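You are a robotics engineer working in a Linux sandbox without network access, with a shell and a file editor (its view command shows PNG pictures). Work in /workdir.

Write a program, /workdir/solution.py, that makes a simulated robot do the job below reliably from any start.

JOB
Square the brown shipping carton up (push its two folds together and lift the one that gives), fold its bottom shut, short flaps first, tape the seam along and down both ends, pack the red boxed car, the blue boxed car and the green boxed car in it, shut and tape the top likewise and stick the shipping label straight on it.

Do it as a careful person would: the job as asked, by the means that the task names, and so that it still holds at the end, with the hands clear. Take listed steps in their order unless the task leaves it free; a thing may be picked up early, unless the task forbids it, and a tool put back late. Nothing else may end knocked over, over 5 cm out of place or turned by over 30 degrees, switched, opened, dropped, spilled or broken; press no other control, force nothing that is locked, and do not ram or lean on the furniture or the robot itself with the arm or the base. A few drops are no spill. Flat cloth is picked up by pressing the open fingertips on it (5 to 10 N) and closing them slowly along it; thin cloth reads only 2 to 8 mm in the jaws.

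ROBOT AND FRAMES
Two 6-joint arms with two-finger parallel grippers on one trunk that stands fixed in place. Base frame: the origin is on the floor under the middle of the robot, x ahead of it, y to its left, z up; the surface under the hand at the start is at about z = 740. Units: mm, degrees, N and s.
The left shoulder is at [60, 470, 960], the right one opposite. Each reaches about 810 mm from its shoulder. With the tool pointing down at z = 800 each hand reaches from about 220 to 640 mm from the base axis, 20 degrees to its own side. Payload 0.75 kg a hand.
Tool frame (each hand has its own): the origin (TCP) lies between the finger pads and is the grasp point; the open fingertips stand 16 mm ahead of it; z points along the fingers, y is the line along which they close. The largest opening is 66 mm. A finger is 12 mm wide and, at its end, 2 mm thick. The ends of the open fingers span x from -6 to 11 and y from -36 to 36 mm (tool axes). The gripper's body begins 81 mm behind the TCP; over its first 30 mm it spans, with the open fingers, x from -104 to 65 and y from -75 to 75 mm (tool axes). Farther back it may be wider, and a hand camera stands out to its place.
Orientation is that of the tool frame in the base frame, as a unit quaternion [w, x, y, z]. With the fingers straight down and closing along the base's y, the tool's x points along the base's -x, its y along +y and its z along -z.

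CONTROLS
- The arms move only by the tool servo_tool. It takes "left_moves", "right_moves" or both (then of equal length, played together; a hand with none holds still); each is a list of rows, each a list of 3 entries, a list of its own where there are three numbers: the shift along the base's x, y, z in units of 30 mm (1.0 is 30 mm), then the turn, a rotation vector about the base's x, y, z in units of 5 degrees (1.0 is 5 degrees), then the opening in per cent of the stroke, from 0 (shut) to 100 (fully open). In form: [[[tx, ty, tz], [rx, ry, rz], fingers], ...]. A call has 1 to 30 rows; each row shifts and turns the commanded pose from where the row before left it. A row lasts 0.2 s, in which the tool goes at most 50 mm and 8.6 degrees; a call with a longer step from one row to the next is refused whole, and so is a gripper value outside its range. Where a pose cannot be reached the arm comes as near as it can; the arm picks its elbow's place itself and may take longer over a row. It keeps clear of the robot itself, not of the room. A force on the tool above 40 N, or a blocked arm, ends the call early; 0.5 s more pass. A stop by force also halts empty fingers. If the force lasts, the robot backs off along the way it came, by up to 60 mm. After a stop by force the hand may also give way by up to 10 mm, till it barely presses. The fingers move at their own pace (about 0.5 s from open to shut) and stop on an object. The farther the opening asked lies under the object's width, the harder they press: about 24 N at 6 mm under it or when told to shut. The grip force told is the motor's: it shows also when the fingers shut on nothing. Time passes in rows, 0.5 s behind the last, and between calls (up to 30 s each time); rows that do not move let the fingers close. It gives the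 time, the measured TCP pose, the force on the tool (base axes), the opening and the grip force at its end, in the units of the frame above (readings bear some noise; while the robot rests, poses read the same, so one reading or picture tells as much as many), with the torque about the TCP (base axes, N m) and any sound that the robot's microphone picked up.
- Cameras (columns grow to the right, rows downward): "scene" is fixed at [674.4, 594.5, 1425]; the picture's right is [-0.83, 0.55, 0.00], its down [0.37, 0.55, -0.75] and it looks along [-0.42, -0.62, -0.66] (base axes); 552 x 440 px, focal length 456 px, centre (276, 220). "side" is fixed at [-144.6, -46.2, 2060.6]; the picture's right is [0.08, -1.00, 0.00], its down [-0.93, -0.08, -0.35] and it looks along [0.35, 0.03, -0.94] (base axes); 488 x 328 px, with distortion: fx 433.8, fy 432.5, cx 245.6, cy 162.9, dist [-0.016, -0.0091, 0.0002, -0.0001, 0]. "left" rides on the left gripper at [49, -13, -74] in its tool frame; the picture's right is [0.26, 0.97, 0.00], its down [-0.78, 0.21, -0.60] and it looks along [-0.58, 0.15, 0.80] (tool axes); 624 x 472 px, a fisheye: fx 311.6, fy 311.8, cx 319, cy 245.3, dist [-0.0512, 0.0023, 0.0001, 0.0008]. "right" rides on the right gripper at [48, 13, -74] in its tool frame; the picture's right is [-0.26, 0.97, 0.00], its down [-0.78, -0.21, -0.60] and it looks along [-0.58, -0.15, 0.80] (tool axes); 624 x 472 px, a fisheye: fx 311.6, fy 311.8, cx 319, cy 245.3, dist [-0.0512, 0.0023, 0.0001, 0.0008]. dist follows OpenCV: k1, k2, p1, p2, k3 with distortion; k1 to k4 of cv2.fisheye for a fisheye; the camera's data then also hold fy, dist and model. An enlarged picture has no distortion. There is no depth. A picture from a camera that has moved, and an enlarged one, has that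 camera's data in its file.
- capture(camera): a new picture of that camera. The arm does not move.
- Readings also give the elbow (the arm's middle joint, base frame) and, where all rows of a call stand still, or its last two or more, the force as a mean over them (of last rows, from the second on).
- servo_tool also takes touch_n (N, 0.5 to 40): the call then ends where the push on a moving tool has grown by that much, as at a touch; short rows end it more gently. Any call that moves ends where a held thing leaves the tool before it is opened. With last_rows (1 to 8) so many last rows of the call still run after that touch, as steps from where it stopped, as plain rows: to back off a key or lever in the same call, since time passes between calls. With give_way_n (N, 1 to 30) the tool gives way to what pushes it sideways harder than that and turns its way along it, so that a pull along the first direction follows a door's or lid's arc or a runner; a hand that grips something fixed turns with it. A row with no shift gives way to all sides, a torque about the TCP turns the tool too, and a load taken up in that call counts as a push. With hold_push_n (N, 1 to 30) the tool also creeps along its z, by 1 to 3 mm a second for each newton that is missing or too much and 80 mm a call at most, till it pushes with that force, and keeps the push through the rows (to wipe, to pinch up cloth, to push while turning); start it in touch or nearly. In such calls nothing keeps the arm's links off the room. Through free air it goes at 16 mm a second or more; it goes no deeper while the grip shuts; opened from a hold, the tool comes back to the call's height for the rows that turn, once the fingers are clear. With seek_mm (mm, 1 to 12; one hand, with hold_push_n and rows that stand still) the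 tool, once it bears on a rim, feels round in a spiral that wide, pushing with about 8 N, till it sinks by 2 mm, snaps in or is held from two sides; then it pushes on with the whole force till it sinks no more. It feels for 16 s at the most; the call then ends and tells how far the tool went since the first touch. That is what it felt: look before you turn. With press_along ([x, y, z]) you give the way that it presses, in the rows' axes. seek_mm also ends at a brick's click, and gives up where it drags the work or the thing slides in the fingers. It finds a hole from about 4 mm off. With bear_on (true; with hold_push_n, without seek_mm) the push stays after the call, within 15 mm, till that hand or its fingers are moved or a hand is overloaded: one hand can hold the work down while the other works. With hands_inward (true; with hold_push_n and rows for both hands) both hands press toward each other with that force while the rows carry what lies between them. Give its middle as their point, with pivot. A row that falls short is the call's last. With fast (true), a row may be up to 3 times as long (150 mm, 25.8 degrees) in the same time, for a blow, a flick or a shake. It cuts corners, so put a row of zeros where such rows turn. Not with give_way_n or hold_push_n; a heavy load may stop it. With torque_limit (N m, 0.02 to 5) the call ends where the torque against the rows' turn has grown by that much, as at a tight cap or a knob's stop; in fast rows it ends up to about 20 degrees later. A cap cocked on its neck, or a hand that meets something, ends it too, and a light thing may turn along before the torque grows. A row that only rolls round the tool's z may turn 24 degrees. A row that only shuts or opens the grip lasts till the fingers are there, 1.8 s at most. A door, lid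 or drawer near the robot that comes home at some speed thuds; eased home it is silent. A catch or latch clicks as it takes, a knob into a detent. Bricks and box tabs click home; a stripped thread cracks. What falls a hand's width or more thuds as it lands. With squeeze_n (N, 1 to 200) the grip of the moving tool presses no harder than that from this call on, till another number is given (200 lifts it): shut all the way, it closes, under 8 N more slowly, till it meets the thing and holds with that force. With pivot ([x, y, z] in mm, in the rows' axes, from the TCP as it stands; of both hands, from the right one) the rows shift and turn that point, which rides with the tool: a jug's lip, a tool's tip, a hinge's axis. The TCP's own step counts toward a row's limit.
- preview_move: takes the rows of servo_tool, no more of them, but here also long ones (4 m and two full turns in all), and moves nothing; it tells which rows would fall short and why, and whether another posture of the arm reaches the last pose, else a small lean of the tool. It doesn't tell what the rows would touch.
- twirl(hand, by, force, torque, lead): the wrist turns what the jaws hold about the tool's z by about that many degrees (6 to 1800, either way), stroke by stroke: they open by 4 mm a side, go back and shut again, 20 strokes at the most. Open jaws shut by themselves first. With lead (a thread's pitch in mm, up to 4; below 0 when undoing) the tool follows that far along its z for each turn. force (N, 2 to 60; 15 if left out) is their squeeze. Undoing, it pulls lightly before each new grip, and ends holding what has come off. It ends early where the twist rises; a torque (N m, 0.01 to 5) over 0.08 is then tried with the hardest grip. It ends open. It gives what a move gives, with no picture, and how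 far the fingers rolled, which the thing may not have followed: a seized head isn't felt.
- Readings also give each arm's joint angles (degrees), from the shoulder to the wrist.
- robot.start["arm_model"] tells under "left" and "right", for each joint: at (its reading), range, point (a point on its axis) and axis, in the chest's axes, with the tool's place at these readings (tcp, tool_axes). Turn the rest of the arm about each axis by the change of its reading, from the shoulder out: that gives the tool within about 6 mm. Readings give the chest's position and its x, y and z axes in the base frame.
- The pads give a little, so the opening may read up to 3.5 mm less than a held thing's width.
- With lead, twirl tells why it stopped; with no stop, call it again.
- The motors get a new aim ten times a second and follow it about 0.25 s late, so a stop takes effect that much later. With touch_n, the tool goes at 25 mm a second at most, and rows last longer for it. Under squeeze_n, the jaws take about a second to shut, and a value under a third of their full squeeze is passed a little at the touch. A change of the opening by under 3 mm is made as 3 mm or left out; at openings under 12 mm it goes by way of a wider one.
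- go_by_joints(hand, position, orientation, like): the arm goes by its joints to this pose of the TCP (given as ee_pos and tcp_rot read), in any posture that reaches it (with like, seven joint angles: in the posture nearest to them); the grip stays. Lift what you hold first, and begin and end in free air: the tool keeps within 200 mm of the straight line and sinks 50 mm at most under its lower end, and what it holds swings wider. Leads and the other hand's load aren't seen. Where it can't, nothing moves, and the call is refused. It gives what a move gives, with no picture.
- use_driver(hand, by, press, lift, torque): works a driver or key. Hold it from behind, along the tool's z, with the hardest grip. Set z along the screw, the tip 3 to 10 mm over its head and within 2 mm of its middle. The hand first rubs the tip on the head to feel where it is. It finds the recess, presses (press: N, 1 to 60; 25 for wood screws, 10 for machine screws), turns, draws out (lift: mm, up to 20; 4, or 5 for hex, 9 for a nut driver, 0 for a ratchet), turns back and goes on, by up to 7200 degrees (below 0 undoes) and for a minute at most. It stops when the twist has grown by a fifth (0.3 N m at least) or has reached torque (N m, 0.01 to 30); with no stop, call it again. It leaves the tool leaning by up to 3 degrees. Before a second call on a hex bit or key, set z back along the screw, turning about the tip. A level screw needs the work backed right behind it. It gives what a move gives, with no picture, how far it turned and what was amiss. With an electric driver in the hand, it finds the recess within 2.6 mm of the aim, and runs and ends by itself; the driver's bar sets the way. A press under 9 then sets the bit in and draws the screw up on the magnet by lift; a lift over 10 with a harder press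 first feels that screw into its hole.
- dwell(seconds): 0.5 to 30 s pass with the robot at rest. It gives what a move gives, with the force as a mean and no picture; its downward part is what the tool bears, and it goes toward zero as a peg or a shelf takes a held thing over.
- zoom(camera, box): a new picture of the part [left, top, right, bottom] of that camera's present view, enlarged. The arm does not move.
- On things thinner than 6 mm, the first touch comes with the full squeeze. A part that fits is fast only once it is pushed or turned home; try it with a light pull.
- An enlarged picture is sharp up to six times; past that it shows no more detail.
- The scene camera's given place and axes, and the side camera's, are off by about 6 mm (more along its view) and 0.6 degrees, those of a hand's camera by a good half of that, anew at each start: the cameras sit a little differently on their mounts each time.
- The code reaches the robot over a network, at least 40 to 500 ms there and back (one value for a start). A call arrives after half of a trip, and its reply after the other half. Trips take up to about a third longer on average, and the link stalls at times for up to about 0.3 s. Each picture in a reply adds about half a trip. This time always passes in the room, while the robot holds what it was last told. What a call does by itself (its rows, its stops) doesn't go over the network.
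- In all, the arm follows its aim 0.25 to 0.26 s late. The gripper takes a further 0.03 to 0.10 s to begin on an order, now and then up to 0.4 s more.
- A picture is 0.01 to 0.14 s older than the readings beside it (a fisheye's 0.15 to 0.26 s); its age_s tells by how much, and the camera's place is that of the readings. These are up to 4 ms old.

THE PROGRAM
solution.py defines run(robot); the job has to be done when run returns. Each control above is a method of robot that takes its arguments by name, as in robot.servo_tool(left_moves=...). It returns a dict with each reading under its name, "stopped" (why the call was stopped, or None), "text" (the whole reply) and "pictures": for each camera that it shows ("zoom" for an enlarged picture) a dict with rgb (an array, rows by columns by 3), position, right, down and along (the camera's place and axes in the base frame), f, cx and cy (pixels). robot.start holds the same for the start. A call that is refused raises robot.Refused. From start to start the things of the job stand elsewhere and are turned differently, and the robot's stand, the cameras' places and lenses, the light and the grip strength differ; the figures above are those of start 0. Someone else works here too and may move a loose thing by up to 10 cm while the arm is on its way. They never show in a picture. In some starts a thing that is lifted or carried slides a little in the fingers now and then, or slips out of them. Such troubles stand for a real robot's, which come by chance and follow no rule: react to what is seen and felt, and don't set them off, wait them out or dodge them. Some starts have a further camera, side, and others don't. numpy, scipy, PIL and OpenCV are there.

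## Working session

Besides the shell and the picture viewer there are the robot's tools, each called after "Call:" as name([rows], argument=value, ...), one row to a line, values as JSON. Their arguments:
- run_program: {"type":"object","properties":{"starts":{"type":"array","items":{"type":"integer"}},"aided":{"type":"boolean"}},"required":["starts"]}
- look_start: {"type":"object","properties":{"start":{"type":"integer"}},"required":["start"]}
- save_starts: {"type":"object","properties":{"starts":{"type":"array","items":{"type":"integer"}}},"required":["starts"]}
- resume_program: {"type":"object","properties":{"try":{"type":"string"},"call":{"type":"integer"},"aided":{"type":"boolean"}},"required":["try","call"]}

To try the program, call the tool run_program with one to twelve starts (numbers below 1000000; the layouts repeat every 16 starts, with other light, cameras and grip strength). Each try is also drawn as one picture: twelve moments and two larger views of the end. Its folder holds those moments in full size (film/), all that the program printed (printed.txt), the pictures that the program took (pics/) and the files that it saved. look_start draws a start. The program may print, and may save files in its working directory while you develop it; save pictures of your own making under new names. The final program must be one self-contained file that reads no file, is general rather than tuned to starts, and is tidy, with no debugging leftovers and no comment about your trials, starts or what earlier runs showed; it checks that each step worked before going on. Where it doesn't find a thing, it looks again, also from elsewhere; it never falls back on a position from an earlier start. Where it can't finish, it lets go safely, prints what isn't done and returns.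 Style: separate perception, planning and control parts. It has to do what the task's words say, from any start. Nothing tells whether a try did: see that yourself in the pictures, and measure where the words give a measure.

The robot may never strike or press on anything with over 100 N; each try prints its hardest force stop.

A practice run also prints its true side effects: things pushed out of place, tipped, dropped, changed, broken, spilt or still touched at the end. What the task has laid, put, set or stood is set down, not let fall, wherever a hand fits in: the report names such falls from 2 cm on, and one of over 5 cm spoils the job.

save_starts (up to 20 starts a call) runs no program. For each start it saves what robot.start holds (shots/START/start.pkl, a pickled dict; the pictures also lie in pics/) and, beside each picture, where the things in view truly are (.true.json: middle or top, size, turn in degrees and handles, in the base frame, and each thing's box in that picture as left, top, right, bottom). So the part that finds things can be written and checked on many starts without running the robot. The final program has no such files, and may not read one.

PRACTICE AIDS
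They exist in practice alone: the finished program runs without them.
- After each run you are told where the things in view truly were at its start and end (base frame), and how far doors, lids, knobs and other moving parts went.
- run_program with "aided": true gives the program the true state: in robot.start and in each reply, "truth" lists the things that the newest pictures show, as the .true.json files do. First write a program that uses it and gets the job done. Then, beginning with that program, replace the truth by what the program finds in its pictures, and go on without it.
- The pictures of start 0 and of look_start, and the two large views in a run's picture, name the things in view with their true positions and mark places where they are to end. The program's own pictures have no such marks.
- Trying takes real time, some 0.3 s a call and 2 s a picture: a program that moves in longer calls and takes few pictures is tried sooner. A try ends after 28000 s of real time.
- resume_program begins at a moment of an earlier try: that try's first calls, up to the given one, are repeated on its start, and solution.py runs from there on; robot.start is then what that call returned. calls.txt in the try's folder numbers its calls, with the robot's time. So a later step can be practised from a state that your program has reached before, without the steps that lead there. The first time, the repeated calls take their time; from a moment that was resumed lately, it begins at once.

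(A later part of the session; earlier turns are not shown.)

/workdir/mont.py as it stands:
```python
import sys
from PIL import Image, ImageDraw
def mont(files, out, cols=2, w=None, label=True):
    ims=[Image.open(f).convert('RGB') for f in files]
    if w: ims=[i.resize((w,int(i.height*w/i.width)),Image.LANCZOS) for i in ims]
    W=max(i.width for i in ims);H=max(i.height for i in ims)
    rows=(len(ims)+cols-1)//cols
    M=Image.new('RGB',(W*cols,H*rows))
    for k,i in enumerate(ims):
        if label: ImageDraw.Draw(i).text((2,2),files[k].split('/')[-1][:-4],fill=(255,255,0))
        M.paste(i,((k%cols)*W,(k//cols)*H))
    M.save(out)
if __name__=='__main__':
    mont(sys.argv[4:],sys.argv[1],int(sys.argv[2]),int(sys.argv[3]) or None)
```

```bash
cd /workdir; ls; ls src exp runs | head -120; wc -l src/*; cat mk.sh show.sh
```

```text
__pycache__
cal1.py
cal2.py
cal3.py
exp
fr.py
fr2.py
fr3.py
lay.py
mk.sh
mont.py
pics
runs
shots
show.sh
solution.py
src
start0
tl.py
exp:
e1.py
e10.py
e11.py
e12.py
e13.py
e14.py
e15.py
e16.py
e17.py
e18.py
e19.py
e2.py
e20.py
e21.py
e22.py
e23.py
e3.py
e4.py
e5.py
e6.py
e7.py
e8.py
e9.py
p1.py

runs:
002_start0
003_start0
004_start2
005_start2
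006_start8
006_start9
007_start4
008_start4
009_start4
010_start4
011_start4
012_start4
013_start4
014_start4
015_start4
016_start4
017_start4
018_start4
019_start4
020_start4
021_start4
022_start4
023_start1
024_start1
025_start1
026_start1
027_start1
028_start1
029_start1
030_start1
031_start1
032_start1
033_start1
034_start1
035_start1
036_start1
037_start1

src:
a_geom.py
b_cam.py
c_perc.py
dev.py
f_space.py
g_post.py
k_ctrl.py
p_job.py
  235 src/a_geom.py
   65 src/b_cam.py
  194 src/c_perc.py
  111 src/dev.py
  137 src/f_space.py
   46 src/g_post.py
  250 src/k_ctrl.py
   37 src/p_job.py
 1075 total
#!/bin/bash
cat src/[a-z]_*.py src/dev.py "$@" > solution.py && python3 -m py_compile solution.py
#!/bin/bash
d=$(ls -d runs/* | tail -1); echo $d; cut -c1-${3:-260} $d/log.txt; grep -A12 Traceback $d/printed.txt | tail -8
rm -f m.png; ls $d/f[0-9]*.png >/dev/null 2>&1 && python3 mont.py m.png ${1:-4} ${2:-480} $d/f[0-9]*.png
exit 0
```

```bash
cd /workdir; cat src/a_geom.py src/k_ctrl.py
```

```text
import numpy as np
import cv2
from scipy.spatial.transform import Rotation
from scipy.optimize import least_squares
from scipy.spatial.distance import cdist
from scipy import ndimage

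# ---------------------------------------------------------------- geometry

EX, EY, EZ = np.eye(3)


def vec(*values):
    return np.array(values, float)


def unit(v):
    v = np.asarray(v, float)
    return v / np.linalg.norm(v)


def turn(axis, degrees):
    return Rotation.from_rotvec(unit(axis) * np.radians(degrees)).as_matrix()


def from_rotvec(degrees):
    return Rotation.from_rotvec(np.radians(degrees)).as_matrix()


def to_rotvec(R):
    return np.degrees(Rotation.from_matrix(R).as_rotvec())


def from_quat(q):
    return Rotation.from_quat([q[1], q[2], q[3], q[0]]).as_matrix()


def to_quat(R):
    x, y, z, w = Rotation.from_matrix(R).as_quat()
    return [float(w), float(x), float(y), float(z)]


def wrap(degrees, period=360.0):
    return (degrees + period / 2) % period - period / 2


def heading(degrees):
    a = np.radians(degrees)
    return vec(np.cos(a), np.sin(a), 0.0)


def yaw_of(v):
    return float(np.degrees(np.arctan2(v[1], v[0])))


def axes_zy(z, y):
    """Tool axes with the fingers along z, closing as nearly as possible along y."""
    z = unit(z)
    x = unit(np.cross(y, z))
    return np.column_stack([x, np.cross(z, x), z])


def axes_zx(z, x):
    """Tool axes with the fingers along z and the camera side as nearly as possible along x."""
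    return axes_zy(z, np.cross(z, x))


class Pose:
    """A rigid frame: origin p (mm) and axes R."""

    def __init__(self, p=(0, 0, 0), R=None):
        self.p = np.array(p, float)
        self.R = np.eye(3) if R is None else np.array(R, float)

    def __matmul__(self, other):
        return Pose(self.p + self.R @ other.p, self.R @ other.R)

    def inv(self):
        return Pose(-self.R.T @ self.p, self.R.T)

    def at(self, *local):
        """Base coordinates of a point, or of an array of points, given in this frame."""
        local = np.asarray(local[0] if len(local) == 1 else local, float)
        return local @ self.R.T + self.p

    def local(self, points):
        return (np.asarray(points, float) - self.p) @ self.R

    def shifted(self, *by):
        return Pose(self.p + np.asarray(by[0] if len(by) == 1 else by, float), self.R)

    def advanced(self, mm):
        return self.shifted(self.z * mm)

    def turned(self, axis, degrees, about=None):
        about = self.p if about is None else np.asarray(about, float)
        R = turn(axis, degrees)
        return Pose(about + R @ (self.p - about), R @ self.R)

    def toward(self, other, share):
        return Pose(self.p + share * (other.p - self.p),
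                    from_rotvec(share * to_rotvec(other.R @ self.R.T)) @ self.R)

    def gap(self, other):
        """Distance (mm) and angle (degrees) to another pose."""
        return (float(np.linalg.norm(other.p - self.p)),
                float(np.linalg.norm(to_rotvec(other.R @ self.R.T))))

    x = property(lambda self: self.R[:, 0])
    y = property(lambda self: self.R[:, 1])
    z = property(lambda self: self.R[:, 2])


# ---------------------------------------------------------------- arm kinematics

SIDES = ("left", "right")
SIDE = {"left": -1.0, "right": 1.0}
UPPER_ARM, UPPER_BEND, FOREARM, HAND = 305.9, 11.31, 300.0, 199.7
FINGERTIP = vec(3, 0, 17)
WRIST_BENT = 9.0
JOINT_LOW = vec(-175, -104, 2, -175, -105, -175)
JOINT_HIGH = vec(175, 70, 178, 175, 126, 175)


def shoulder(side):
    return vec(60, -470 * SIDE[side], 960)


def rot_y(degrees):
    c, s = np.cos(np.radians(degrees)), np.sin(np.radians(degrees))
    return np.array([[c, 0, s], [0, 1, 0], [-s, 0, c]])


def rot_z(degrees):
    c, s = np.cos(np.radians(degrees)), np.sin(np.radians(degrees))
    return np.array([[c, -s, 0], [s, c, 0], [0, 0, 1]])


def arm_chain(side, q):
    """Elbow, wrist and tool pose for six joint angles."""
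    s = SIDE[side]
    base = rot_z(s * q[0])
    elbow = shoulder(side) + base @ rot_y(q[1] + UPPER_BEND)[:, 2] * UPPER_ARM
    fore = base @ rot_y(q[1] + q[2])
    wrist = elbow + fore[:, 2] * FOREARM
    R = fore @ rot_z(s * q[3]) @ rot_y(q[4]) @ rot_z(s * q[5])
    return elbow, wrist, Pose(wrist + R[:, 2] * HAND, R)


def arm_solutions(side, pose):
    """Both wrist postures that give a tool pose, joint limits aside; none beyond the reach."""
    s = SIDE[side]
    w = pose.p - pose.z * HAND - shoulder(side)
    reach = np.linalg.norm(w)
    cos_bend = (reach ** 2 - UPPER_ARM ** 2 - FOREARM ** 2) / (2 * UPPER_ARM * FOREARM)
    if abs(cos_bend) >= 1:
        return []
    bend = np.arccos(cos_bend)
    lean = np.arctan2(np.hypot(w[0], w[1]), w[2]) - np.arctan2(
        FOREARM * np.sin(bend), UPPER_ARM + FOREARM * np.cos(bend))
    q0, q1, q2 = yaw_of(w), np.degrees(lean) - UPPER_BEND, np.degrees(bend) + UPPER_BEND
    M = (rot_z(q0) @ rot_y(q1 + q2)).T @ pose.R
    q4 = np.degrees(np.arccos(np.clip(M[2, 2], -1, 1)))
    q3 = np.degrees(np.arctan2(M[1, 2], M[0, 2]))
    q5 = np.degrees(np.arctan2(M[2, 1], -M[2, 0]))
    return [vec(s * q0, q1, q2, s * q3, q4, s * q5),
            vec(s * q0, q1, q2, wrap(s * q3 + 180), -q4, wrap(s * q5 + 180))]


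def joint_axes(side, q):
    """Each joint's axis and a point on it; also the tool's pose."""
    elbow, wrist, tool = arm_chain(side, q)
    s, root = SIDE[side], shoulder(side)
    base = rot_z(s * q[0])
    fore = base @ rot_y(q[1] + q[2])
    axes = np.array([s * EZ, base[:, 1], base[:, 1], s * fore[:, 2], fore @ rot_z(s * q[3])[:, 1], s * tool.z])
    return axes, np.array([root, root, elbow, wrist, wrist, wrist]), tool


def levers(side, q, point):
    """Torque on each joint (N m) for each newton along x, y and z at a point of the tool."""
    axes, pivots, tool = joint_axes(side, q)
    return np.cross(axes, tool.at(point) - pivots) / 1000


def own_weight(side, q):
    """What the arm's weight puts on each joint (N m)."""
    axes, pivots, tool = joint_axes(side, q)
    root, elbow, wrist = pivots[1:4]
    masses = [(0.8, root + 0.7 * (elbow - root), 1), (0.75, elbow + 0.6 * (wrist - elbow), 2),
              (0.75, tool.at(-8, 0, -115), 5)]
    return sum(np.cross(axes, centre - pivots)[:, 2] * -9.81 * kg * (np.arange(6) <= last)
               for kg, centre, last in masses) / 1000


def joint_margin(q):
    return float(min((q - JOINT_LOW).min(), (JOINT_HIGH - q).min()))


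def nearest_joints(side, pose, joints):
    solutions = arm_solutions(side, pose)
    if not solutions:
        return None
    return min(solutions, key=lambda q: np.abs(wrap(q - joints)).sum())


def nudge(values):
    """A small rigid motion from three shifts (mm) and three turns (degrees)."""
    return Pose(values[:3], from_rotvec(values[3:6]))


class ArmErrors:
    """How an arm truly differs from its readings: joint zeros, camera mount and foot."""

    SPREAD = vec(1.5, .5, .5, 2, 3, 2.5, 3, 3, 3, .35, .35, .35, 3, 3, 2, .25, .25)

    def __init__(self, side, values=None):
        self.side = side
        self.values = np.zeros(len(self.SPREAD)) if values is None else np.array(values)
        self.zeros = self.values[:6]
        self.mount = nudge(self.values[6:12])
        foot = Pose(shoulder(side))
        self.foot = foot @ nudge(np.append(self.values[12:], 0.0)) @ foot.inv()

    def tool(self, joints):
        """The true tool pose at these joint readings."""
        return self.foot @ arm_chain(self.side, joints + self.zeros)[2]

    def solutions(self, pose):
        """The joint readings at which the tool truly has this pose."""
        return [wrap(q - self.zeros) for q in arm_solutions(self.side, self.foot.inv() @ pose)]

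    def joints(self, pose, near):
        solutions = self.solutions(pose)
        return min(solutions, key=lambda q: np.abs(wrap(q - near)).sum()) if solutions else None


# ---------------------------------------------------------------- control

ROW_SECONDS = 0.2
STROKE = 66.0


class Trouble(Exception):
    """A step did not come off."""


class Arm:
    """One arm: where it truly is (pose), where it is meant to be (aim) and what it was told (sent).

    Its joints sag under gravity and stick within a dead band, so orders lead the aim by both."""

    SAG = vec(0.13, 0.143, 0.167, 0.58, 0.58, 0.58)
    GIVE = vec(0.68, 0.2, 0.19, 1.15, 0.45, 1.5)
    STICK = vec(0.14, 0.28, 0.26, 0.15, 0.15, 0.15)
    STICK_UNDER_LOAD = vec(0, 0.06, 0.03, 0.1, 0.1, 0.1)

    def __init__(self, side):
        self.side = side
        self.errors = ArmErrors(side)
        self.sent = None
        self.load = None
        self.nose = FINGERTIP
        self.burden = np.zeros((0, 4))
        self.grip = STROKE

    def read(self, reply):
        key = self.side + "_"
        self.reading = Pose(reply[key + "ee_pos"], from_quat(reply[key + "tcp_rot"]))
        self.joints = np.array(reply[key + "joint angles"], float)[[0, 1, 3, 4, 5, 6]]
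        self.force = np.array(reply.get(key + "mean force", reply[key + "ft_force"]), float)
        self.opening = float(reply[key + "opening"])
        if self.sent is None:
            self.give_in()

    @property
    def pose(self):
        return self.errors.tool(self.joints) @ arm_chain(self.side, self.joints)[2].inv() @ self.reading

    def hand(self, opening=None):
        """Balls that make up the hand and what it holds."""
        return np.concatenate([hand_balls(self.side, self.grip if opening is None else opening), self.burden])

    def balls(self):
        return arm_balls(self.side, self.posture, self.errors, self.hand())

    def give_in(self):
        """Take the present place as the aim, as the robot does after a stop."""
        self.sent, self.aim, self.posture = self.reading, self.pose, self.joints
        self.lean, self.trim, self.push = np.zeros(6), np.zeros(6), np.zeros(3)

    def recalibrate(self, errors):
        self.errors, self.aim = errors, errors.tool(self.posture)

    def order(self, aim, push):
        """Take on a new aim and a force to push with there; returns the pose to ask for."""
        joints = self.errors.joints(aim, self.posture)
        if joints is None:
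            raise Trouble(f"the {self.side} arm cannot reach {aim.p.round()}")
        own, lever = own_weight(self.side, joints), levers(self.side, joints, self.nose)
        borne = -lever @ push
        if self.load:
            borne += levers(self.side, joints, self.load[1])[:, 2] * -9.81 * self.load[0]
        bracing = self.GIVE * (lever @ (push - self.push))
        self.lean = np.clip(self.lean + (joints - self.posture + bracing) / 0.1, -1, 1)
        self.aim, self.posture, self.push = aim, joints, push
        stick = self.STICK + self.STICK_UNDER_LOAD * np.abs(own + borne)
        return arm_chain(self.side, joints + self.lean * stick - self.SAG * own - self.GIVE * borne + self.trim)[2]

    def compliance(self):
        """How far (mm) the nose gives for each newton, as a matrix."""
        lever = levers(self.side, self.posture, self.nose)
        return lever.T @ (np.radians(self.GIVE)[:, None] * lever) * 1000

    def felt(self):
        """The force with which the nose pushes, from how the joints are deflected."""
        miss = self.posture - self.errors.joints(self.pose, self.posture)
        doubt = self.STICK + self.STICK_UNDER_LOAD * np.abs(own_weight(self.side, self.posture))
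        bends = levers(self.side, self.posture, self.nose) * (self.GIVE / doubt)[:, None]
        return self.push + np.linalg.solve(bends.T @ bends + np.eye(3) / 400, bends.T @ (miss / doubt))

    def row(self, aim, push):
        """The row of servo_tool that heads for an aim."""
        order = self.order(aim, push)
        shift, spun = order.p - self.sent.p, to_rotvec(order.R @ self.sent.R.T)
        shift *= min(1.0, 49.0 / max(np.linalg.norm(shift), 1e-9))
        spun *= min(1.0, 8.5 / max(np.linalg.norm(spun), 1e-9))
        self.sent = moved_camera(self.sent, np.append(shift, spun))
        return [np.round(shift / 30, 6).tolist(), np.round(spun / 5, 6).tolist(), self.grip / STROKE * 100]

    def correct(self):
        """Lead each joint further toward its aim by what it now falls short."""
        miss = np.clip(self.posture - self.errors.joints(self.pose, self.posture), -2, 2)
        astray = np.abs(miss) > 0.08
        self.trim = self.trim + np.where(astray & (self.lean * np.sign(miss) > 0.5), miss, 0)
        self.lean = np.where(astray, np.sign(miss), self.lean)


class Rig:
    """The robot's controls, in terms of true poses."""

    def __init__(self, robot):
        self.robot = robot
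        self.arms = {side: Arm(side) for side in SIDES}
        self.left, self.right = self.arms["left"], self.arms["right"]
        self.fixed = {name: View(picture) for name, picture in robot.start["pictures"].items()
                      if name not in SIDES}
        self.corrections = {name: Pose() for name in self.fixed}
        self.things = {}
        self.note(robot.start)

    def note(self, reply):
        self.reply = reply
        for arm in self.arms.values():
            arm.read(reply)
        return reply

    def steps(self, paths, speed, spin):
        """One aim per row for each hand, through its waypoints, the hands keeping step."""
        aims = {side: [self.arms[side].aim] for side in paths}
        for leg in range(max(len(path) for path in paths.values())):
            ends = {side: path[min(leg, len(path) - 1)] for side, path in paths.items()}
            gaps = [aims[side][-1].gap(end) for side, end in ends.items()]
            count = max(1, int(np.ceil(max(max(mm / speed, deg / spin) for mm, deg in gaps) / ROW_SECONDS)))
            for side, end in ends.items():
                start = aims[side][-1]
                aims[side] += [start.toward(end, (k + 1) / count) for k in range(count)]
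        return {side: poses[1:] for side, poses in aims.items()}

    def move(self, paths=None, grips=None, pushes=None, speed=180.0, spin=35.0, rest=0, **options):
        """Straight moves through waypoints, openings in mm, pushes in N; returns why they were stopped, or None."""
        paths = {side: [path] if isinstance(path, Pose) else list(path) for side, path in (paths or {}).items()}
        for side, grip in (grips or {}).items():
            self.arms[side].grip = float(np.clip(grip, 0, STROKE))
            paths.setdefault(side, [self.arms[side].aim])
        for side in pushes or {}:
            paths.setdefault(side, [self.arms[side].aim] * 3)
        return self.play(self.steps(paths, speed, spin), rest, pushes, **options)

    def play(self, aims, rest=0, pushes=None, **options):
        """Send one row for each aim; each hand's push changes evenly on the way."""
        plans = {}
        for side, poses in aims.items():
            now = self.arms[side].push
            plan = list(zip(poses, np.linspace(now, (pushes or {}).get(side, now), len(poses) + 1)[1:]))
            plans[side] = plan + plan[-1:] * rest
        for first in range(0, len(next(iter(plans.values()))), 30):
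            rows = {side + "_moves": [self.arms[side].row(aim, push) for aim, push in plan[first:first + 30]]
                    for side, plan in plans.items()}
            stopped = self.note(self.robot.servo_tool(**rows, **options))["stopped"]
            if stopped:
                for side in aims:
                    self.arms[side].give_in()
                return stopped
        return None

    def settle(self, *sides, within=1.5, tries=3):
        """Trim out what is left between aim and place."""
        for _ in range(tries):
            astray = [arm for arm in map(self.arms.get, sides) if max(arm.aim.gap(arm.pose)) > within]
            if not astray:
                return
            for arm in astray:
                arm.correct()
            self.play({arm.side: [arm.aim] for arm in astray}, rest=1)

    def room(self, side, without=(), opening=None, alone=False):
        """What an arm has to keep clear of, leaving out the things whose names begin as given."""
        arm, other = self.arms[side], self.arms[SIDES[side == "left"]]
        boxes = {name: box for name, box in {**FIXTURES, **self.things}.items() if not name.startswith(tuple(without))}
        return Room(side, arm.errors, arm.hand(opening), boxes, None if alone else other.balls())

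    def go(self, side, goal, grip=None, without=(), rest=0, pace=1.0):
        """Take an arm round all known things to a posture, or to a pose by its nearest posture."""
        arm = self.arms[side]
        room = self.room(side, without, None if grip is None else max(grip, arm.grip))
        goals = [goal]
        if isinstance(goal, Pose):
            goals = sorted((q for q in arm.errors.solutions(goal) if joint_margin(q) > 2 and abs(q[4]) > WRIST_BENT),
                           key=lambda q: np.abs(q - arm.posture).sum())
        route = next(filter(None, (room.route(arm.posture, q) for q in goals)), None)
        if route is None:
            raise Trouble(f"the {side} arm finds no way")
        arm.grip = arm.grip if grip is None else grip
        stopped = self.travel(side, route, rest, pace)
        if stopped:
            raise Trouble(f"the {side} arm was stopped on its way: {stopped}")

    def travel(self, side, route, rest=0, pace=1.0):
        """Move by the joints through postures; where the wrist is nearly straight, rows won't do."""
        arm, postures = self.arms[side], []
        arm.trim = np.zeros(6)
        route = [arm.posture] + list(np.reshape(route, (-1, 6)))
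        for a, b in zip(route, route[1:]):
            probes = [arm.errors.tool(q) for q in np.linspace(a, b, 9)]
            mm, deg = 8 * np.max([p.gap(q) for p, q in zip(probes, probes[1:])], axis=0)
            count = int(max(mm / 215, deg / 38, np.abs(b - a).max() / 46) / pace / ROW_SECONDS) + 1
            postures += list(np.linspace(a, b, count + 1)[1:])
        while postures:
            bent = [q[4] * np.sign(arm.posture[4]) > WRIST_BENT for q in postures]
            count = bent.index(False) if False in bent else len(bent)
            rows, postures = [arm.errors.tool(q) for q in postures[:count]], postures[count:]
            stopped = rows and self.play({side: rows}, 0 if postures else rest, {side: np.zeros(3)})
            if postures and not stopped:
                count = next((k for k, q in enumerate(postures) if abs(q[4]) > WRIST_BENT), len(postures) - 1)
                stopped = self.swing(side, postures[count])
                postures = postures[min(count + 1, len(postures) - 1):] if abs(arm.posture[4]) > WRIST_BENT else []
            if stopped:
                return stopped
        return None

    def swing(self, side, joints):
        """Go to a posture by the joints."""
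        arm, pose = self.arms[side], arm_chain(side, joints)[2]
        stopped = self.note(self.robot.go_by_joints(
            hand=side, position=pose.p.tolist(), orientation=to_quat(pose.R),
            like=np.insert(joints, 2, 0.0).tolist()))["stopped"]
        arm.give_in()
        if not stopped:
            arm.sent, arm.aim, arm.posture = pose, arm.errors.tool(joints), joints
        return stopped

    def place(self, camera, view):
        """Give a view its true camera pose."""
        if camera in self.arms:
            arm = self.arms[camera]
            view.mount = arm.reading.inv() @ view.pose
            lens = hand_camera(camera)
            view.pose = arm.pose @ lens @ arm.errors.mount @ lens.inv() @ view.mount
        else:
            view.pose = self.corrections[camera] @ view.pose
        return view

    def look(self, camera):
        return self.place(camera, View(self.robot.capture(camera=camera)["pictures"][camera]))

    def look_closer(self, camera, point, radius):
        """An enlarged picture from a fixed camera of a ball about a point; None if it is out of view."""
        whole = self.fixed[camera]
        half = whole.f[0] * radius / np.linalg.norm(point - whole.pose.p)
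        centre = whole.pixels(point)
        box = np.append(np.maximum(centre - half, 0), np.minimum(centre + half, whole.size))
        if min(box[2:] - box[:2]) < 20:
            return None
        return self.place(camera, View(self.robot.zoom(camera=camera, box=box.round().tolist())["pictures"]["zoom"]))
```

```bash
cd /workdir; cat src/b_cam.py src/c_perc.py src/f_space.py src/g_post.py src/p_job.py
```

```text
# ---------------------------------------------------------------- camera model

class View:
    """A picture with the model of the camera that took it."""

    def __init__(self, picture):
        self.rgb = np.ascontiguousarray(picture["rgb"])
        R = np.column_stack([picture["right"], picture["down"], picture["along"]])
        self.pose = Pose(picture["position"], Rotation.from_matrix(R).as_matrix())
        self.f = vec(picture["f"], picture.get("fy", picture["f"]))
        self.c = vec(picture["cx"], picture["cy"])
        self.fisheye = picture.get("model") == "fisheye"
        self.dist = np.array(picture.get("dist", np.zeros(5)), float)
        self.size = vec(self.rgb.shape[1], self.rgb.shape[0])

    def _fisheye_radius(self, angle):
        k, a2 = self.dist, angle * angle
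        return angle * (1 + a2 * (k[0] + a2 * (k[1] + a2 * (k[2] + a2 * k[3]))))

    def _radial_gain(self, r2):
        return 1 + r2 * (self.dist[0] + r2 * self.dist[1])

    def pixels(self, points, pose=None):
        """Where points of the base frame show, as array indices (column, row)."""
        q = (pose or self.pose).local(points)
        if self.fisheye:
            r = np.maximum(np.hypot(q[..., 0], q[..., 1]), 1e-9)
            xy = q[..., :2] * (self._fisheye_radius(np.arctan2(r, q[..., 2])) / r)[..., None]
        else:
            xy = q[..., :2] / np.maximum(q[..., 2:], 1e-3)
            xy = xy * self._radial_gain(np.minimum((xy ** 2).sum(-1, keepdims=True), 2.0))
        return xy * self.f + self.c - 0.5

    def rays(self, pixels, pose=None):
        """Unit directions, in the base frame, along which pixels look."""
        xy = (np.asarray(pixels, float) + 0.5 - self.c) / self.f
        if self.fisheye:
            r = np.maximum(np.linalg.norm(xy, axis=-1, keepdims=True), 1e-9)
            angle = r.copy()
            for _ in range(8):
                angle = angle + r - self._fisheye_radius(angle)
            d = np.concatenate([xy / r * np.sin(angle), np.cos(angle)], -1)
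        else:
            ideal = xy
            for _ in range(5):
                ideal = xy / self._radial_gain((ideal ** 2).sum(-1, keepdims=True))
            d = np.concatenate([ideal, np.ones_like(xy[..., :1])], -1)
            d /= np.linalg.norm(d, axis=-1, keepdims=True)
        return d @ (pose or self.pose).R.T

    def on_plane(self, pixels, height):
        d = self.rays(pixels)
        return self.pose.p + d * ((height - self.pose.p[2]) / d[..., 2:])

    def inside(self, pixels, margin=2):
        return np.all((pixels >= margin) & (pixels <= self.size - 1 - margin), axis=-1)


def hand_camera(side):
    """A hand camera's nominal pose in its tool's frame."""
    s = SIDE[side]
    R = np.column_stack([(-0.26 * s, 0.97, 0), (-0.78, -0.21 * s, -0.6), (-0.58, -0.15 * s, 0.8)])
    return Pose((48.5, 13 * s, -74), Rotation.from_matrix(R).as_matrix())


# ---------------------------------------------------------------- perception: colours and edges

TABLE = 740.0
LONG, SHORT, TALL = 200.0, 145.0, 106.0
LONG_FLAP, SHORT_FLAP, CARD = 73.0, 70.0, 3.0


def sample(image, pixels):
    """Bilinear look-up of an array of pixels."""
    grid = np.asarray(pixels, np.float32)
    flat = grid if grid.ndim == 3 else grid.reshape(1, -1, 2)
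    out = cv2.remap(image, flat[..., 0], flat[..., 1], cv2.INTER_LINEAR, borderMode=cv2.BORDER_REPLICATE)
    return out.reshape(grid.shape[:-1] + image.shape[2:])


def colours(view):
    """Brightness, warmth (red over blue) and redness (red over green) of each pixel."""
    if not hasattr(view, "light"):
        rgb = cv2.GaussianBlur(view.rgb.astype(np.float32), (0, 0), 0.7)
        total = rgb.sum(-1) + 30
        view.light = rgb.mean(-1)
        view.warmth = (rgb[..., 0] - rgb[..., 2]) / total
        view.redness = (rgb[..., 0] - rgb[..., 1]) / total
    return view.light, view.warmth, view.redness


def card_mask(view):
    light, warmth, redness = colours(view)
    return (warmth > 0.105) & (redness > 0.04) & (redness < 0.8 * warmth) & (light > 30)


def plan_view(view, image, frame, xs, ys):
    """An image resampled onto the x-y plane of a frame (rows along x), and where the camera sees it."""
    X, Y = np.meshgrid(xs, ys, indexing="ij")
    points = frame.at(np.stack([X, Y, 0 * X], -1))
    pixels = view.pixels(points)
    seen = view.inside(pixels) & (view.pose.local(points)[..., 2] > 0)
    return sample(image, pixels), seen


def edge_normals(view, pose, points, tangents, outward):
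    """Pixels of edge points and the outward normals of the edges in the picture."""
    pixels = view.pixels(points, pose)
    along = view.pixels(points + tangents, pose) - pixels
    normals = np.stack([along[:, 1], -along[:, 0]], -1)
    normals /= np.maximum(np.linalg.norm(normals, axis=1, keepdims=True), 1e-9)
    sign = ((view.pixels(points + outward, pose) - pixels) * normals).sum(1)
    return pixels, normals * np.where(sign < 0, -1, 1)[:, None]


def find_card_edges(view, pixels, normals, reach):
    """Where card ends against a light ground, searched along the normals."""
    light, warmth, _ = colours(view)
    steps = np.arange(-reach - 4, reach + 4.01, 0.5)
    probes = pixels[:, None] + normals[:, None] * steps[None, :, None]
    warm, bright = sample(warmth, probes), sample(light, probes)
    fall = (warm[:, 4:-12] - warm[:, 12:-4]) * (bright[:, 16:] > 0.7 * bright[:, :-16])
    rows, best = np.arange(len(pixels)), fall.argmax(1)
    window = warm[rows[:, None], best[:, None] + np.arange(17)]
    level = (window[:, :8].max(1) + window[:, -1]) / 2
    above = window - level[:, None]
    crossing = (above[:, :-1] >= 0) & (above[:, 1:] < 0)
    k = np.where(crossing, np.abs(np.arange(16) - 7.5), 99).argmin(1)
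    share = above[rows, k] / np.maximum(above[rows, k] - above[rows, k + 1], 1e-6)
    found = pixels + normals * (steps[best + k] + 0.5 * share)[:, None]
    good = (crossing.any(1) & (fall[rows, best] > 0.04) & (best > 0) & (best < fall.shape[1] - 1)
            & (window[:, :8].max(1) > 0.09) & view.inside(found, 6))
    return found, good


# ---------------------------------------------------------------- perception: the flat carton

def flat_outline():
    """Upper and lower rim points, tangents and normals of the flat carton, in its own frame."""
    left, right, lift = -LONG / 2, LONG / 2 + SHORT, 5.0
    long_v, short_v = TALL / 2 + LONG_FLAP + 0.4, TALL / 2 + SHORT_FLAP + 0.2
    edges = [((left - 0.4, -48), (left - 0.4, 48), (-1, 0)), ((right + 0.3, -48), (right + 0.3, 48), (1, 0))]
    for s in (-1, 1):
        edges += [((left + 3.1, 58 * s), (left + 3.1, 118 * s), (-1, 0)),
                  ((right - 3.3, 58 * s), (right - 3.3, 118 * s), (1, 0)),
                  ((left + 8, long_v * s), (right - 7, long_v * s), (0, s))]
    rims, tangents, normals = [], [], []
    for a, b, normal in edges:
        a, b = vec(*a), vec(*b)
        for u, v in np.linspace(a, b, int(np.linalg.norm(b - a) / 6) + 1):
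            on_end = normal[0] == 0
            upper_v = np.sign(v) * short_v if on_end and u < left + SHORT else v
            lower_v = np.sign(v) * short_v if on_end and u > LONG / 2 else v
            rims.append([(u, upper_v, 9.5 + 3.3 * min(1, (u - left) / SHORT)),
                         (u, lower_v, 0.3 + lift * max(0, (u - LONG / 2) / SHORT))])
            tangents.append(np.append(unit(b - a), 0))
            normals.append((*normal, 0))
    return np.array(rims), np.array(tangents), np.array(normals, float)


FLAT_OUTLINE = flat_outline()


def spot_flat_carton(views):
    """Rough frame of the flat carton (x across the folds, to the right) and how well it fits, 0 to 1."""
    cell = 5.0
    xs, ys = np.arange(50, 850, cell), np.arange(-500, 500, cell)
    votes = np.zeros((len(xs), len(ys)), np.float32)
    for view in views:
        card = card_mask(view)
        ballot = np.where(card, 1.0, np.where(colours(view)[0] > 100, -1.0, 0.0)).astype(np.float32)
        plan, seen = plan_view(view, ballot, Pose((0, 0, TABLE + 9)), xs, ys)
        votes += plan * seen
    votes = np.clip(votes, -1, 1)
    X, Y = np.meshgrid(*[np.arange(-50, 51) * cell] * 2, indexing="ij")
    best = None
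    for yaw in np.arange(-180, 0, 2.0):
        u = np.abs(X * heading(yaw)[0] + Y * heading(yaw)[1]) - (LONG + SHORT) / 2
        v = np.abs(X * heading(yaw + 90)[0] + Y * heading(yaw + 90)[1]) - TALL / 2 - LONG_FLAP
        beyond = np.maximum(u, v)
        kernel = np.where(beyond < 0, 1.0, np.where(beyond < 25, -1.0, 0.0)).astype(np.float32)
        score = cv2.filter2D(votes, -1, kernel / np.abs(kernel).sum(), borderType=cv2.BORDER_CONSTANT)
        i, j = np.unravel_index(score.argmax(), score.shape)
        if best is None or score[i, j] > best[0]:
            best = (float(score[i, j]), vec(xs[i], ys[j], TABLE) - heading(yaw) * SHORT / 2, yaw)
    return Pose(best[1], rot_z(best[2])), best[0]


def moved_camera(pose, values):
    return Pose(pose.p + values[:3], from_rotvec(values[3:]) @ pose.R)


def sight_flat_carton(view, frame, doubt):
    """The camera's pose in the flat carton's frame, with a weight matrix; None if the outline won't fit."""
    rims, tangents, outward = FLAT_OUTLINE
    camera = frame.inv() @ view.pose
    values = np.zeros(6)
    for reach in [r for r in (45, 25, 12) if r <= 2 * doubt] + [6, 4, 4]:
        pose, scale = moved_camera(camera, values), max(0.5, reach / 6.5)
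        pixels, normals = edge_normals(view, pose, rims[:, 0], tangents, outward)
        lower = view.pixels(rims[:, 1], pose)
        outer = ((lower - pixels) * normals).sum(1) > 0
        found, good = find_card_edges(view, np.where(outer[:, None], lower, pixels), normals, reach)
        if good.sum() < 50:
            return None
        points = np.where(outer[:, None], rims[:, 1], rims[:, 0])[good]

        def misfit(x):
            across = ((view.pixels(points, moved_camera(camera, x)) - found[good]) * normals[good]).sum(1)
            return np.append(across, x / vec(30, 30, 30, 10, 10, 10) * scale)

        fit = least_squares(misfit, values, loss="cauchy", f_scale=scale, max_nfev=25)
        values = fit.x
    close = np.abs(fit.fun[:-6]) < 1.0
    sides = {tuple(n) for n in outward[good][close] if (outward[good][close] == n).all(1).sum() >= 8}
    if close.sum() < 60 or close.mean() < 0.7 or len(sides) < 3:
        return None
    weight = np.linalg.cholesky(fit.jac[:-6].T @ fit.jac[:-6] + 1e-6 * np.eye(6)).T / 3
    return moved_camera(camera, values), weight


def sighting_misfit(sighting, frame, camera):
    seen, weight = sighting
    camera = frame.inv() @ camera
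    return weight @ np.append(camera.p - seen.p, to_rotvec(camera.R @ seen.R.T))


def calibrate_arms(shots, frame, errors):
    """Both arms' errors and the carton's frame that explain the sightings; also each one's misfit.

    A shot is (side, joint readings, camera in the tool's frame, sighting)."""
    spread = np.tile(ArmErrors.SPREAD, 2)

    def unpack(x):
        values = (x[3:] * spread).reshape(2, -1)
        return (frame @ nudge(vec(x[0], x[1], 0, 0, 0, x[2])),
                {side: ArmErrors(side, v) for side, v in zip(SIDES, values)})

    def misfit(x):
        carton, arms = unpack(x)
        return np.concatenate([x[3:], x[:3] / 100] + [
            sighting_misfit(sighting, carton, arms[side].tool(joints) @ mount @ arms[side].mount)
            for side, joints, mount, sighting in shots])

    start = np.concatenate([np.zeros(3)] + [errors[side].values / ArmErrors.SPREAD for side in SIDES])
    fit = least_squares(misfit, start, max_nfev=6)
    fit = least_squares(misfit, fit.x, loss="soft_l1", f_scale=2.0, max_nfev=8)
    return (*unpack(fit.x), np.linalg.norm(fit.fun[len(start):].reshape(-1, 6), axis=1))


def calibrate_fixed_camera(view, frame, sighting):
    """The rigid correction that puts a fixed camera where it sees the carton from."""
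    def misfit(x):
        return np.append(sighting_misfit(sighting, frame, moved_camera(view.pose, x)),
                         x / vec(6, 6, 6, .6, .6, .6))

    return moved_camera(view.pose, least_squares(misfit, np.zeros(6)).x) @ view.pose.inv()


# ---------------------------------------------------------------- planning: room and routes

class Box:
    """A block about the origin of a frame."""

    def __init__(self, frame, size):
        self.frame, self.half = frame, np.asarray(size, float) / 2

    @classmethod
    def between(cls, frame, low, high):
        return cls(frame @ Pose(np.add(low, high) / 2), np.subtract(high, low))

    def balls(self, spacing=22.0):
        """Balls (x, y, z, radius) that fill the block."""
        radius = min(self.half.min(), spacing * 0.7)
        axes = [np.linspace(-h, h, int(np.ceil(2 * h / spacing)) + 1) for h in self.half - radius]
        points = self.frame.at(np.stack(np.meshgrid(*axes), -1).reshape(-1, 3))
        return np.column_stack([points, np.full(len(points), radius)])


FIXTURES = {"table": Box.between(Pose(), (150, -1500, 600), (1500, 1500, TABLE)),
            "robot": Box.between(Pose(), (-400, -700, 700), (172, 700, 846))}


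def hand_balls(side, opening):
    """Balls (x, y, z, radius) that make up a hand, in its tool's frame."""
    finger = [(0, 1.2, 15.5, 1.5), (7, 1.2, 15.5, 1.5), (-1, 3, 8, 3.3), (7, 3, 8, 3.3), (-4, 6, -3, 6), (7, 6, -3, 6),
              (-7, 10, -17, 9), (7, 10, -17, 9), (-10, 15, -34, 12), (9, 15, -34, 12), (-15, 18, -56, 13),
              (16, 18, -56, 13)]
    balls = [(x, s * (opening / 2 + y), z, r) for x, y, z, r in finger for s in (-1, 1)]
    balls += [(x, y, -86, 18) for x in (-15, 8) for y in np.linspace(-60, 60, 7)]
    balls += [(-52, 0, -110, 20), (-72, 0, -100, 24), (-84, 0, -108, 24), (28, 10 * SIDE[side], -84, 10),
              (48.5, 13 * SIDE[side], -74, 14)]
    return np.array(balls + [(0, 0, z, 35) for z in (-120, -147, -174, -198)], float)


def placed(pose, balls):
    return np.column_stack([pose.at(balls[:, :3]), balls[:, 3]])


def arm_balls(side, joints, errors, hand):
    """Balls that make up an arm with its hand, in the base frame."""
    elbow, wrist, tool = arm_chain(side, joints + errors.zeros)
    links = np.concatenate([np.linspace(wrist, elbow, 9)[1:], np.linspace(elbow, shoulder(side), 6)[1:3]])
    return np.concatenate([placed(tool, hand), np.column_stack([links, np.full(len(links), 36.0)])])


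class Room:
    """What one arm has to keep clear of: blocks, and the balls of the other arm."""

    def __init__(self, side, errors, hand, boxes, balls=None):
        self.side, self.errors, self.hand, self.balls = side, errors, hand, balls
        self.names = list(boxes)
        self.axes = np.array([box.frame.R for box in boxes.values()])
        self.middles = np.array([box.frame.p for box in boxes.values()])[:, None]
        self.halves = np.array([box.half for box in boxes.values()])[:, None]

    def gaps(self, joints):
        """The least distance to each block and, last, to the other arm."""
        own = arm_balls(self.side, joints, self.errors, self.hand)
        beyond = np.abs((own[:, :3] - self.middles) @ self.axes) - self.halves
        outside = np.sqrt((np.maximum(beyond, 0) ** 2).sum(-1)) + np.minimum(beyond.max(-1), 0)
        other = np.inf
        if self.balls is not None:
            other = (cdist(own[:, :3], self.balls[:, :3]) - own[:, 3:] - self.balls[:, 3]).min()
        return np.append((outside - own[:, 3]).min(1), other)

    def follow(self, poses, joints):
        """The postures along a row of tool poses; None where a joint's end or the straight wrist is met."""
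        postures = []
        for pose in poses:
            following = self.errors.joints(pose, joints)
            if (following is None or joint_margin(following) < 3 or following[2] < 22 or abs(following[4]) < WRIST_BENT
                    or np.abs(following - joints).max() > 45):
                return None
            postures.append(following)
            joints = following
        return postures

    def route(self, start, goal, margin=28.0):
        """Postures that lead from start to goal, as far from all things as margin or the two ends; else None."""
        ends = [(q, self.gaps(q)) for q in (start, goal)]
        reach = vec(9, 9, 7, 4, 4.5, 2.5)

        def free(q):
            needed = np.min([np.maximum(gaps - 1.5, -8) + 0.2 * max(0, np.linalg.norm((q - end) * reach) - 25)
                             for end, gaps in ends], axis=0)
            return q[2] > 21 and (self.gaps(q) >= np.minimum(margin, needed)).all()

        def joined(a, b):
            count = int(np.linalg.norm((b - a) * reach) / 20) + 2
            shares = np.linspace(0, 1, count)[1:]
            return all(free(a + share * (b - a)) for share in np.append(shares[count // 2::4], shares))

        def raised(q, height):
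            return self.errors.joints(self.errors.tool(q).shifted(0, 0, height), q)

        for height in (0, 60, 140):
            path = [start] + [raised(q, height) for q in (start, goal) if height] + [goal]
            if all(q is not None and joint_margin(q) > 2 for q in path[1:-1]) and all(map(joined, path, path[1:])):
                return self.shortened(path, joined)
        return self.shortened(self.searched(start, goal, joined, reach), joined)

    def searched(self, start, goal, joined, reach):
        """Grow a tree of postures from either end till they meet."""
        chance = np.random.default_rng(1)
        low = np.maximum(np.minimum(start, goal) - vec(35, 45, 45, 60, 50, 50), JOINT_LOW + vec(3, 3, 22, 3, 3, 3))
        high = np.minimum(np.maximum(start, goal) + vec(20, 15, 30, 60, 50, 50), JOINT_HIGH - vec(3, 3, 30, 3, 3, 3))
        trees = [[[start]], [[goal]]]

        def nearest(tree, q):
            return tree[int(np.linalg.norm((np.array([branch[-1] for branch in tree]) - q) * reach, axis=1).argmin())]

        for attempt in range(2500):
            grown, other = trees[attempt % 2], trees[1 - attempt % 2]
            toward = chance.uniform(low, high)
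            branch = nearest(grown, toward)
            step = toward - branch[-1]
            q = branch[-1] + step * min(1, chance.uniform(40, 260) / np.linalg.norm(step * reach))
            if joined(branch[-1], q):
                grown.append(branch + [q])
                meeting = nearest(other, q)
                if joined(q, meeting[-1]):
                    return (grown[-1] + meeting[::-1])[::-1 if attempt % 2 else 1]
        return None

    @staticmethod
    def shortened(path, joined):
        if path is None:
            return None
        at, kept = 0, []
        while at < len(path) - 1:
            at = next((k for k in range(len(path) - 1, at + 1, -1) if joined(path[at], path[k])), at + 1)
            kept.append(path[at])
        return kept


# ---------------------------------------------------------------- planning: postures

DOWN = rot_y(180)
HAND_CORNERS = np.array([(x, y, z) for x in (-104, 65) for y in (-75, 75) for z in (-81, -140)]
                        + [(0, y, 16) for y in (-36, 36)], float)


def rest_joints(side):
    """A posture out of the way, high over the arm's own side."""
    pose = Pose((300, -430 * SIDE[side], 1040), rot_z(15 * SIDE[side]) @ DOWN)
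    return arm_solutions(side, pose)[0]


def camera_at(side, eye, target, down):
    """The tool pose that has the hand's camera look from eye at target, the fingers showing toward down."""
    along = unit(target - eye)
    right = unit(np.cross(down, along))
    return Pose(eye, np.column_stack([right, np.cross(along, right), along])) @ hand_camera(side).inv()


def survey_postures(side, carton, count):
    """Postures, as unlike as may be, from which a hand's camera sees the whole flat carton."""
    middle = carton.at(SHORT / 2, 0, 10)
    found = []
    for bearing in range(0, 360, 30):
        for elevation, distance in ((85, 290), (62, 290), (42, 330), (65, 380)):
            eye = middle + distance * turn(heading(bearing - 90), elevation) @ heading(bearing)
            for roll in range(0, 360, 30):
                pose = camera_at(side, eye, middle, heading(roll) + 0.01 * EZ)
                pose = pose.turned(pose.y, -12, about=eye)
                corners = pose.at(HAND_CORNERS)
                if corners[:, 2].min() < TABLE + 140 or carton.local(corners)[:, 1].max() > 170:
                    continue
                found += [q for q in arm_solutions(side, pose)
                          if joint_margin(q) > 12 and abs(q[3]) < 80 and abs(q[4]) > 15 and q[2] > 40]
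    found = np.array(found)
    scaled = found * vec(2, 1.5, 1, 1, 1, 0.5)
    chosen = [int(np.abs(found[:, 3:] - vec(0, 70, 0)).sum(1).argmin())]
    while len(chosen) < count:
        chosen.append(int(np.linalg.norm(scaled[:, None] - scaled[chosen], axis=2).min(1).argmax()))
    tour = chosen[:1]
    while len(tour) < count:
        tour.append(min(set(chosen) - set(tour), key=lambda k: np.abs(found[k] - found[tour[-1]]).max()))
    return found[tour]


# ---------------------------------------------------------------- the job

def survey(rig):
    """Find the flat carton and use it to calibrate both arms and the fixed cameras."""
    views = [View(picture) for picture in rig.robot.start["pictures"].values()]
    for side in SIDES:
        rig.swing(side, rest_joints(side))
    carton, _ = spot_flat_carton(views + [rig.look(name) for name in rig.fixed])
    errors, shots = {side: ArmErrors(side) for side in SIDES}, []
    for side in SIDES:
        arm, known = rig.arms[side], 0
        for joints in survey_postures(side, carton, 9):
            rig.travel(side, joints, rest=2)
            view = rig.look(side)
            sighting = sight_flat_carton(view, carton, 45 if known < 3 else 25)
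            log(side, joints, arm.joints - joints, sighting is not None)
            if sighting:
                exact = nearest_joints(side, arm.reading, arm.joints)
                shots.append((side, exact, view.mount, sighting))
                known += 1
                if known <= 3:
                    carton, errors, _ = calibrate_arms(shots, carton, errors)
                    arm.recalibrate(errors[side])
        rig.travel(side, rest_joints(side))
    carton, errors, misfits = calibrate_arms(shots, carton, errors)
    log(misfits, carton.p, yaw_of(carton.x), [e.values for e in errors.values()])
    for side in SIDES:
        rig.arms[side].recalibrate(errors[side])
    for name in rig.fixed:
        view = rig.look_closer(name, carton.at(SHORT / 2, 0, 0), 260)
        sighting = view and sight_flat_carton(view, carton, 45)
        if sighting:
            rig.corrections[name] = calibrate_fixed_camera(view, carton, sighting)
            log(name, (rig.corrections[name] @ view.pose).gap(view.pose))
    return carton
```

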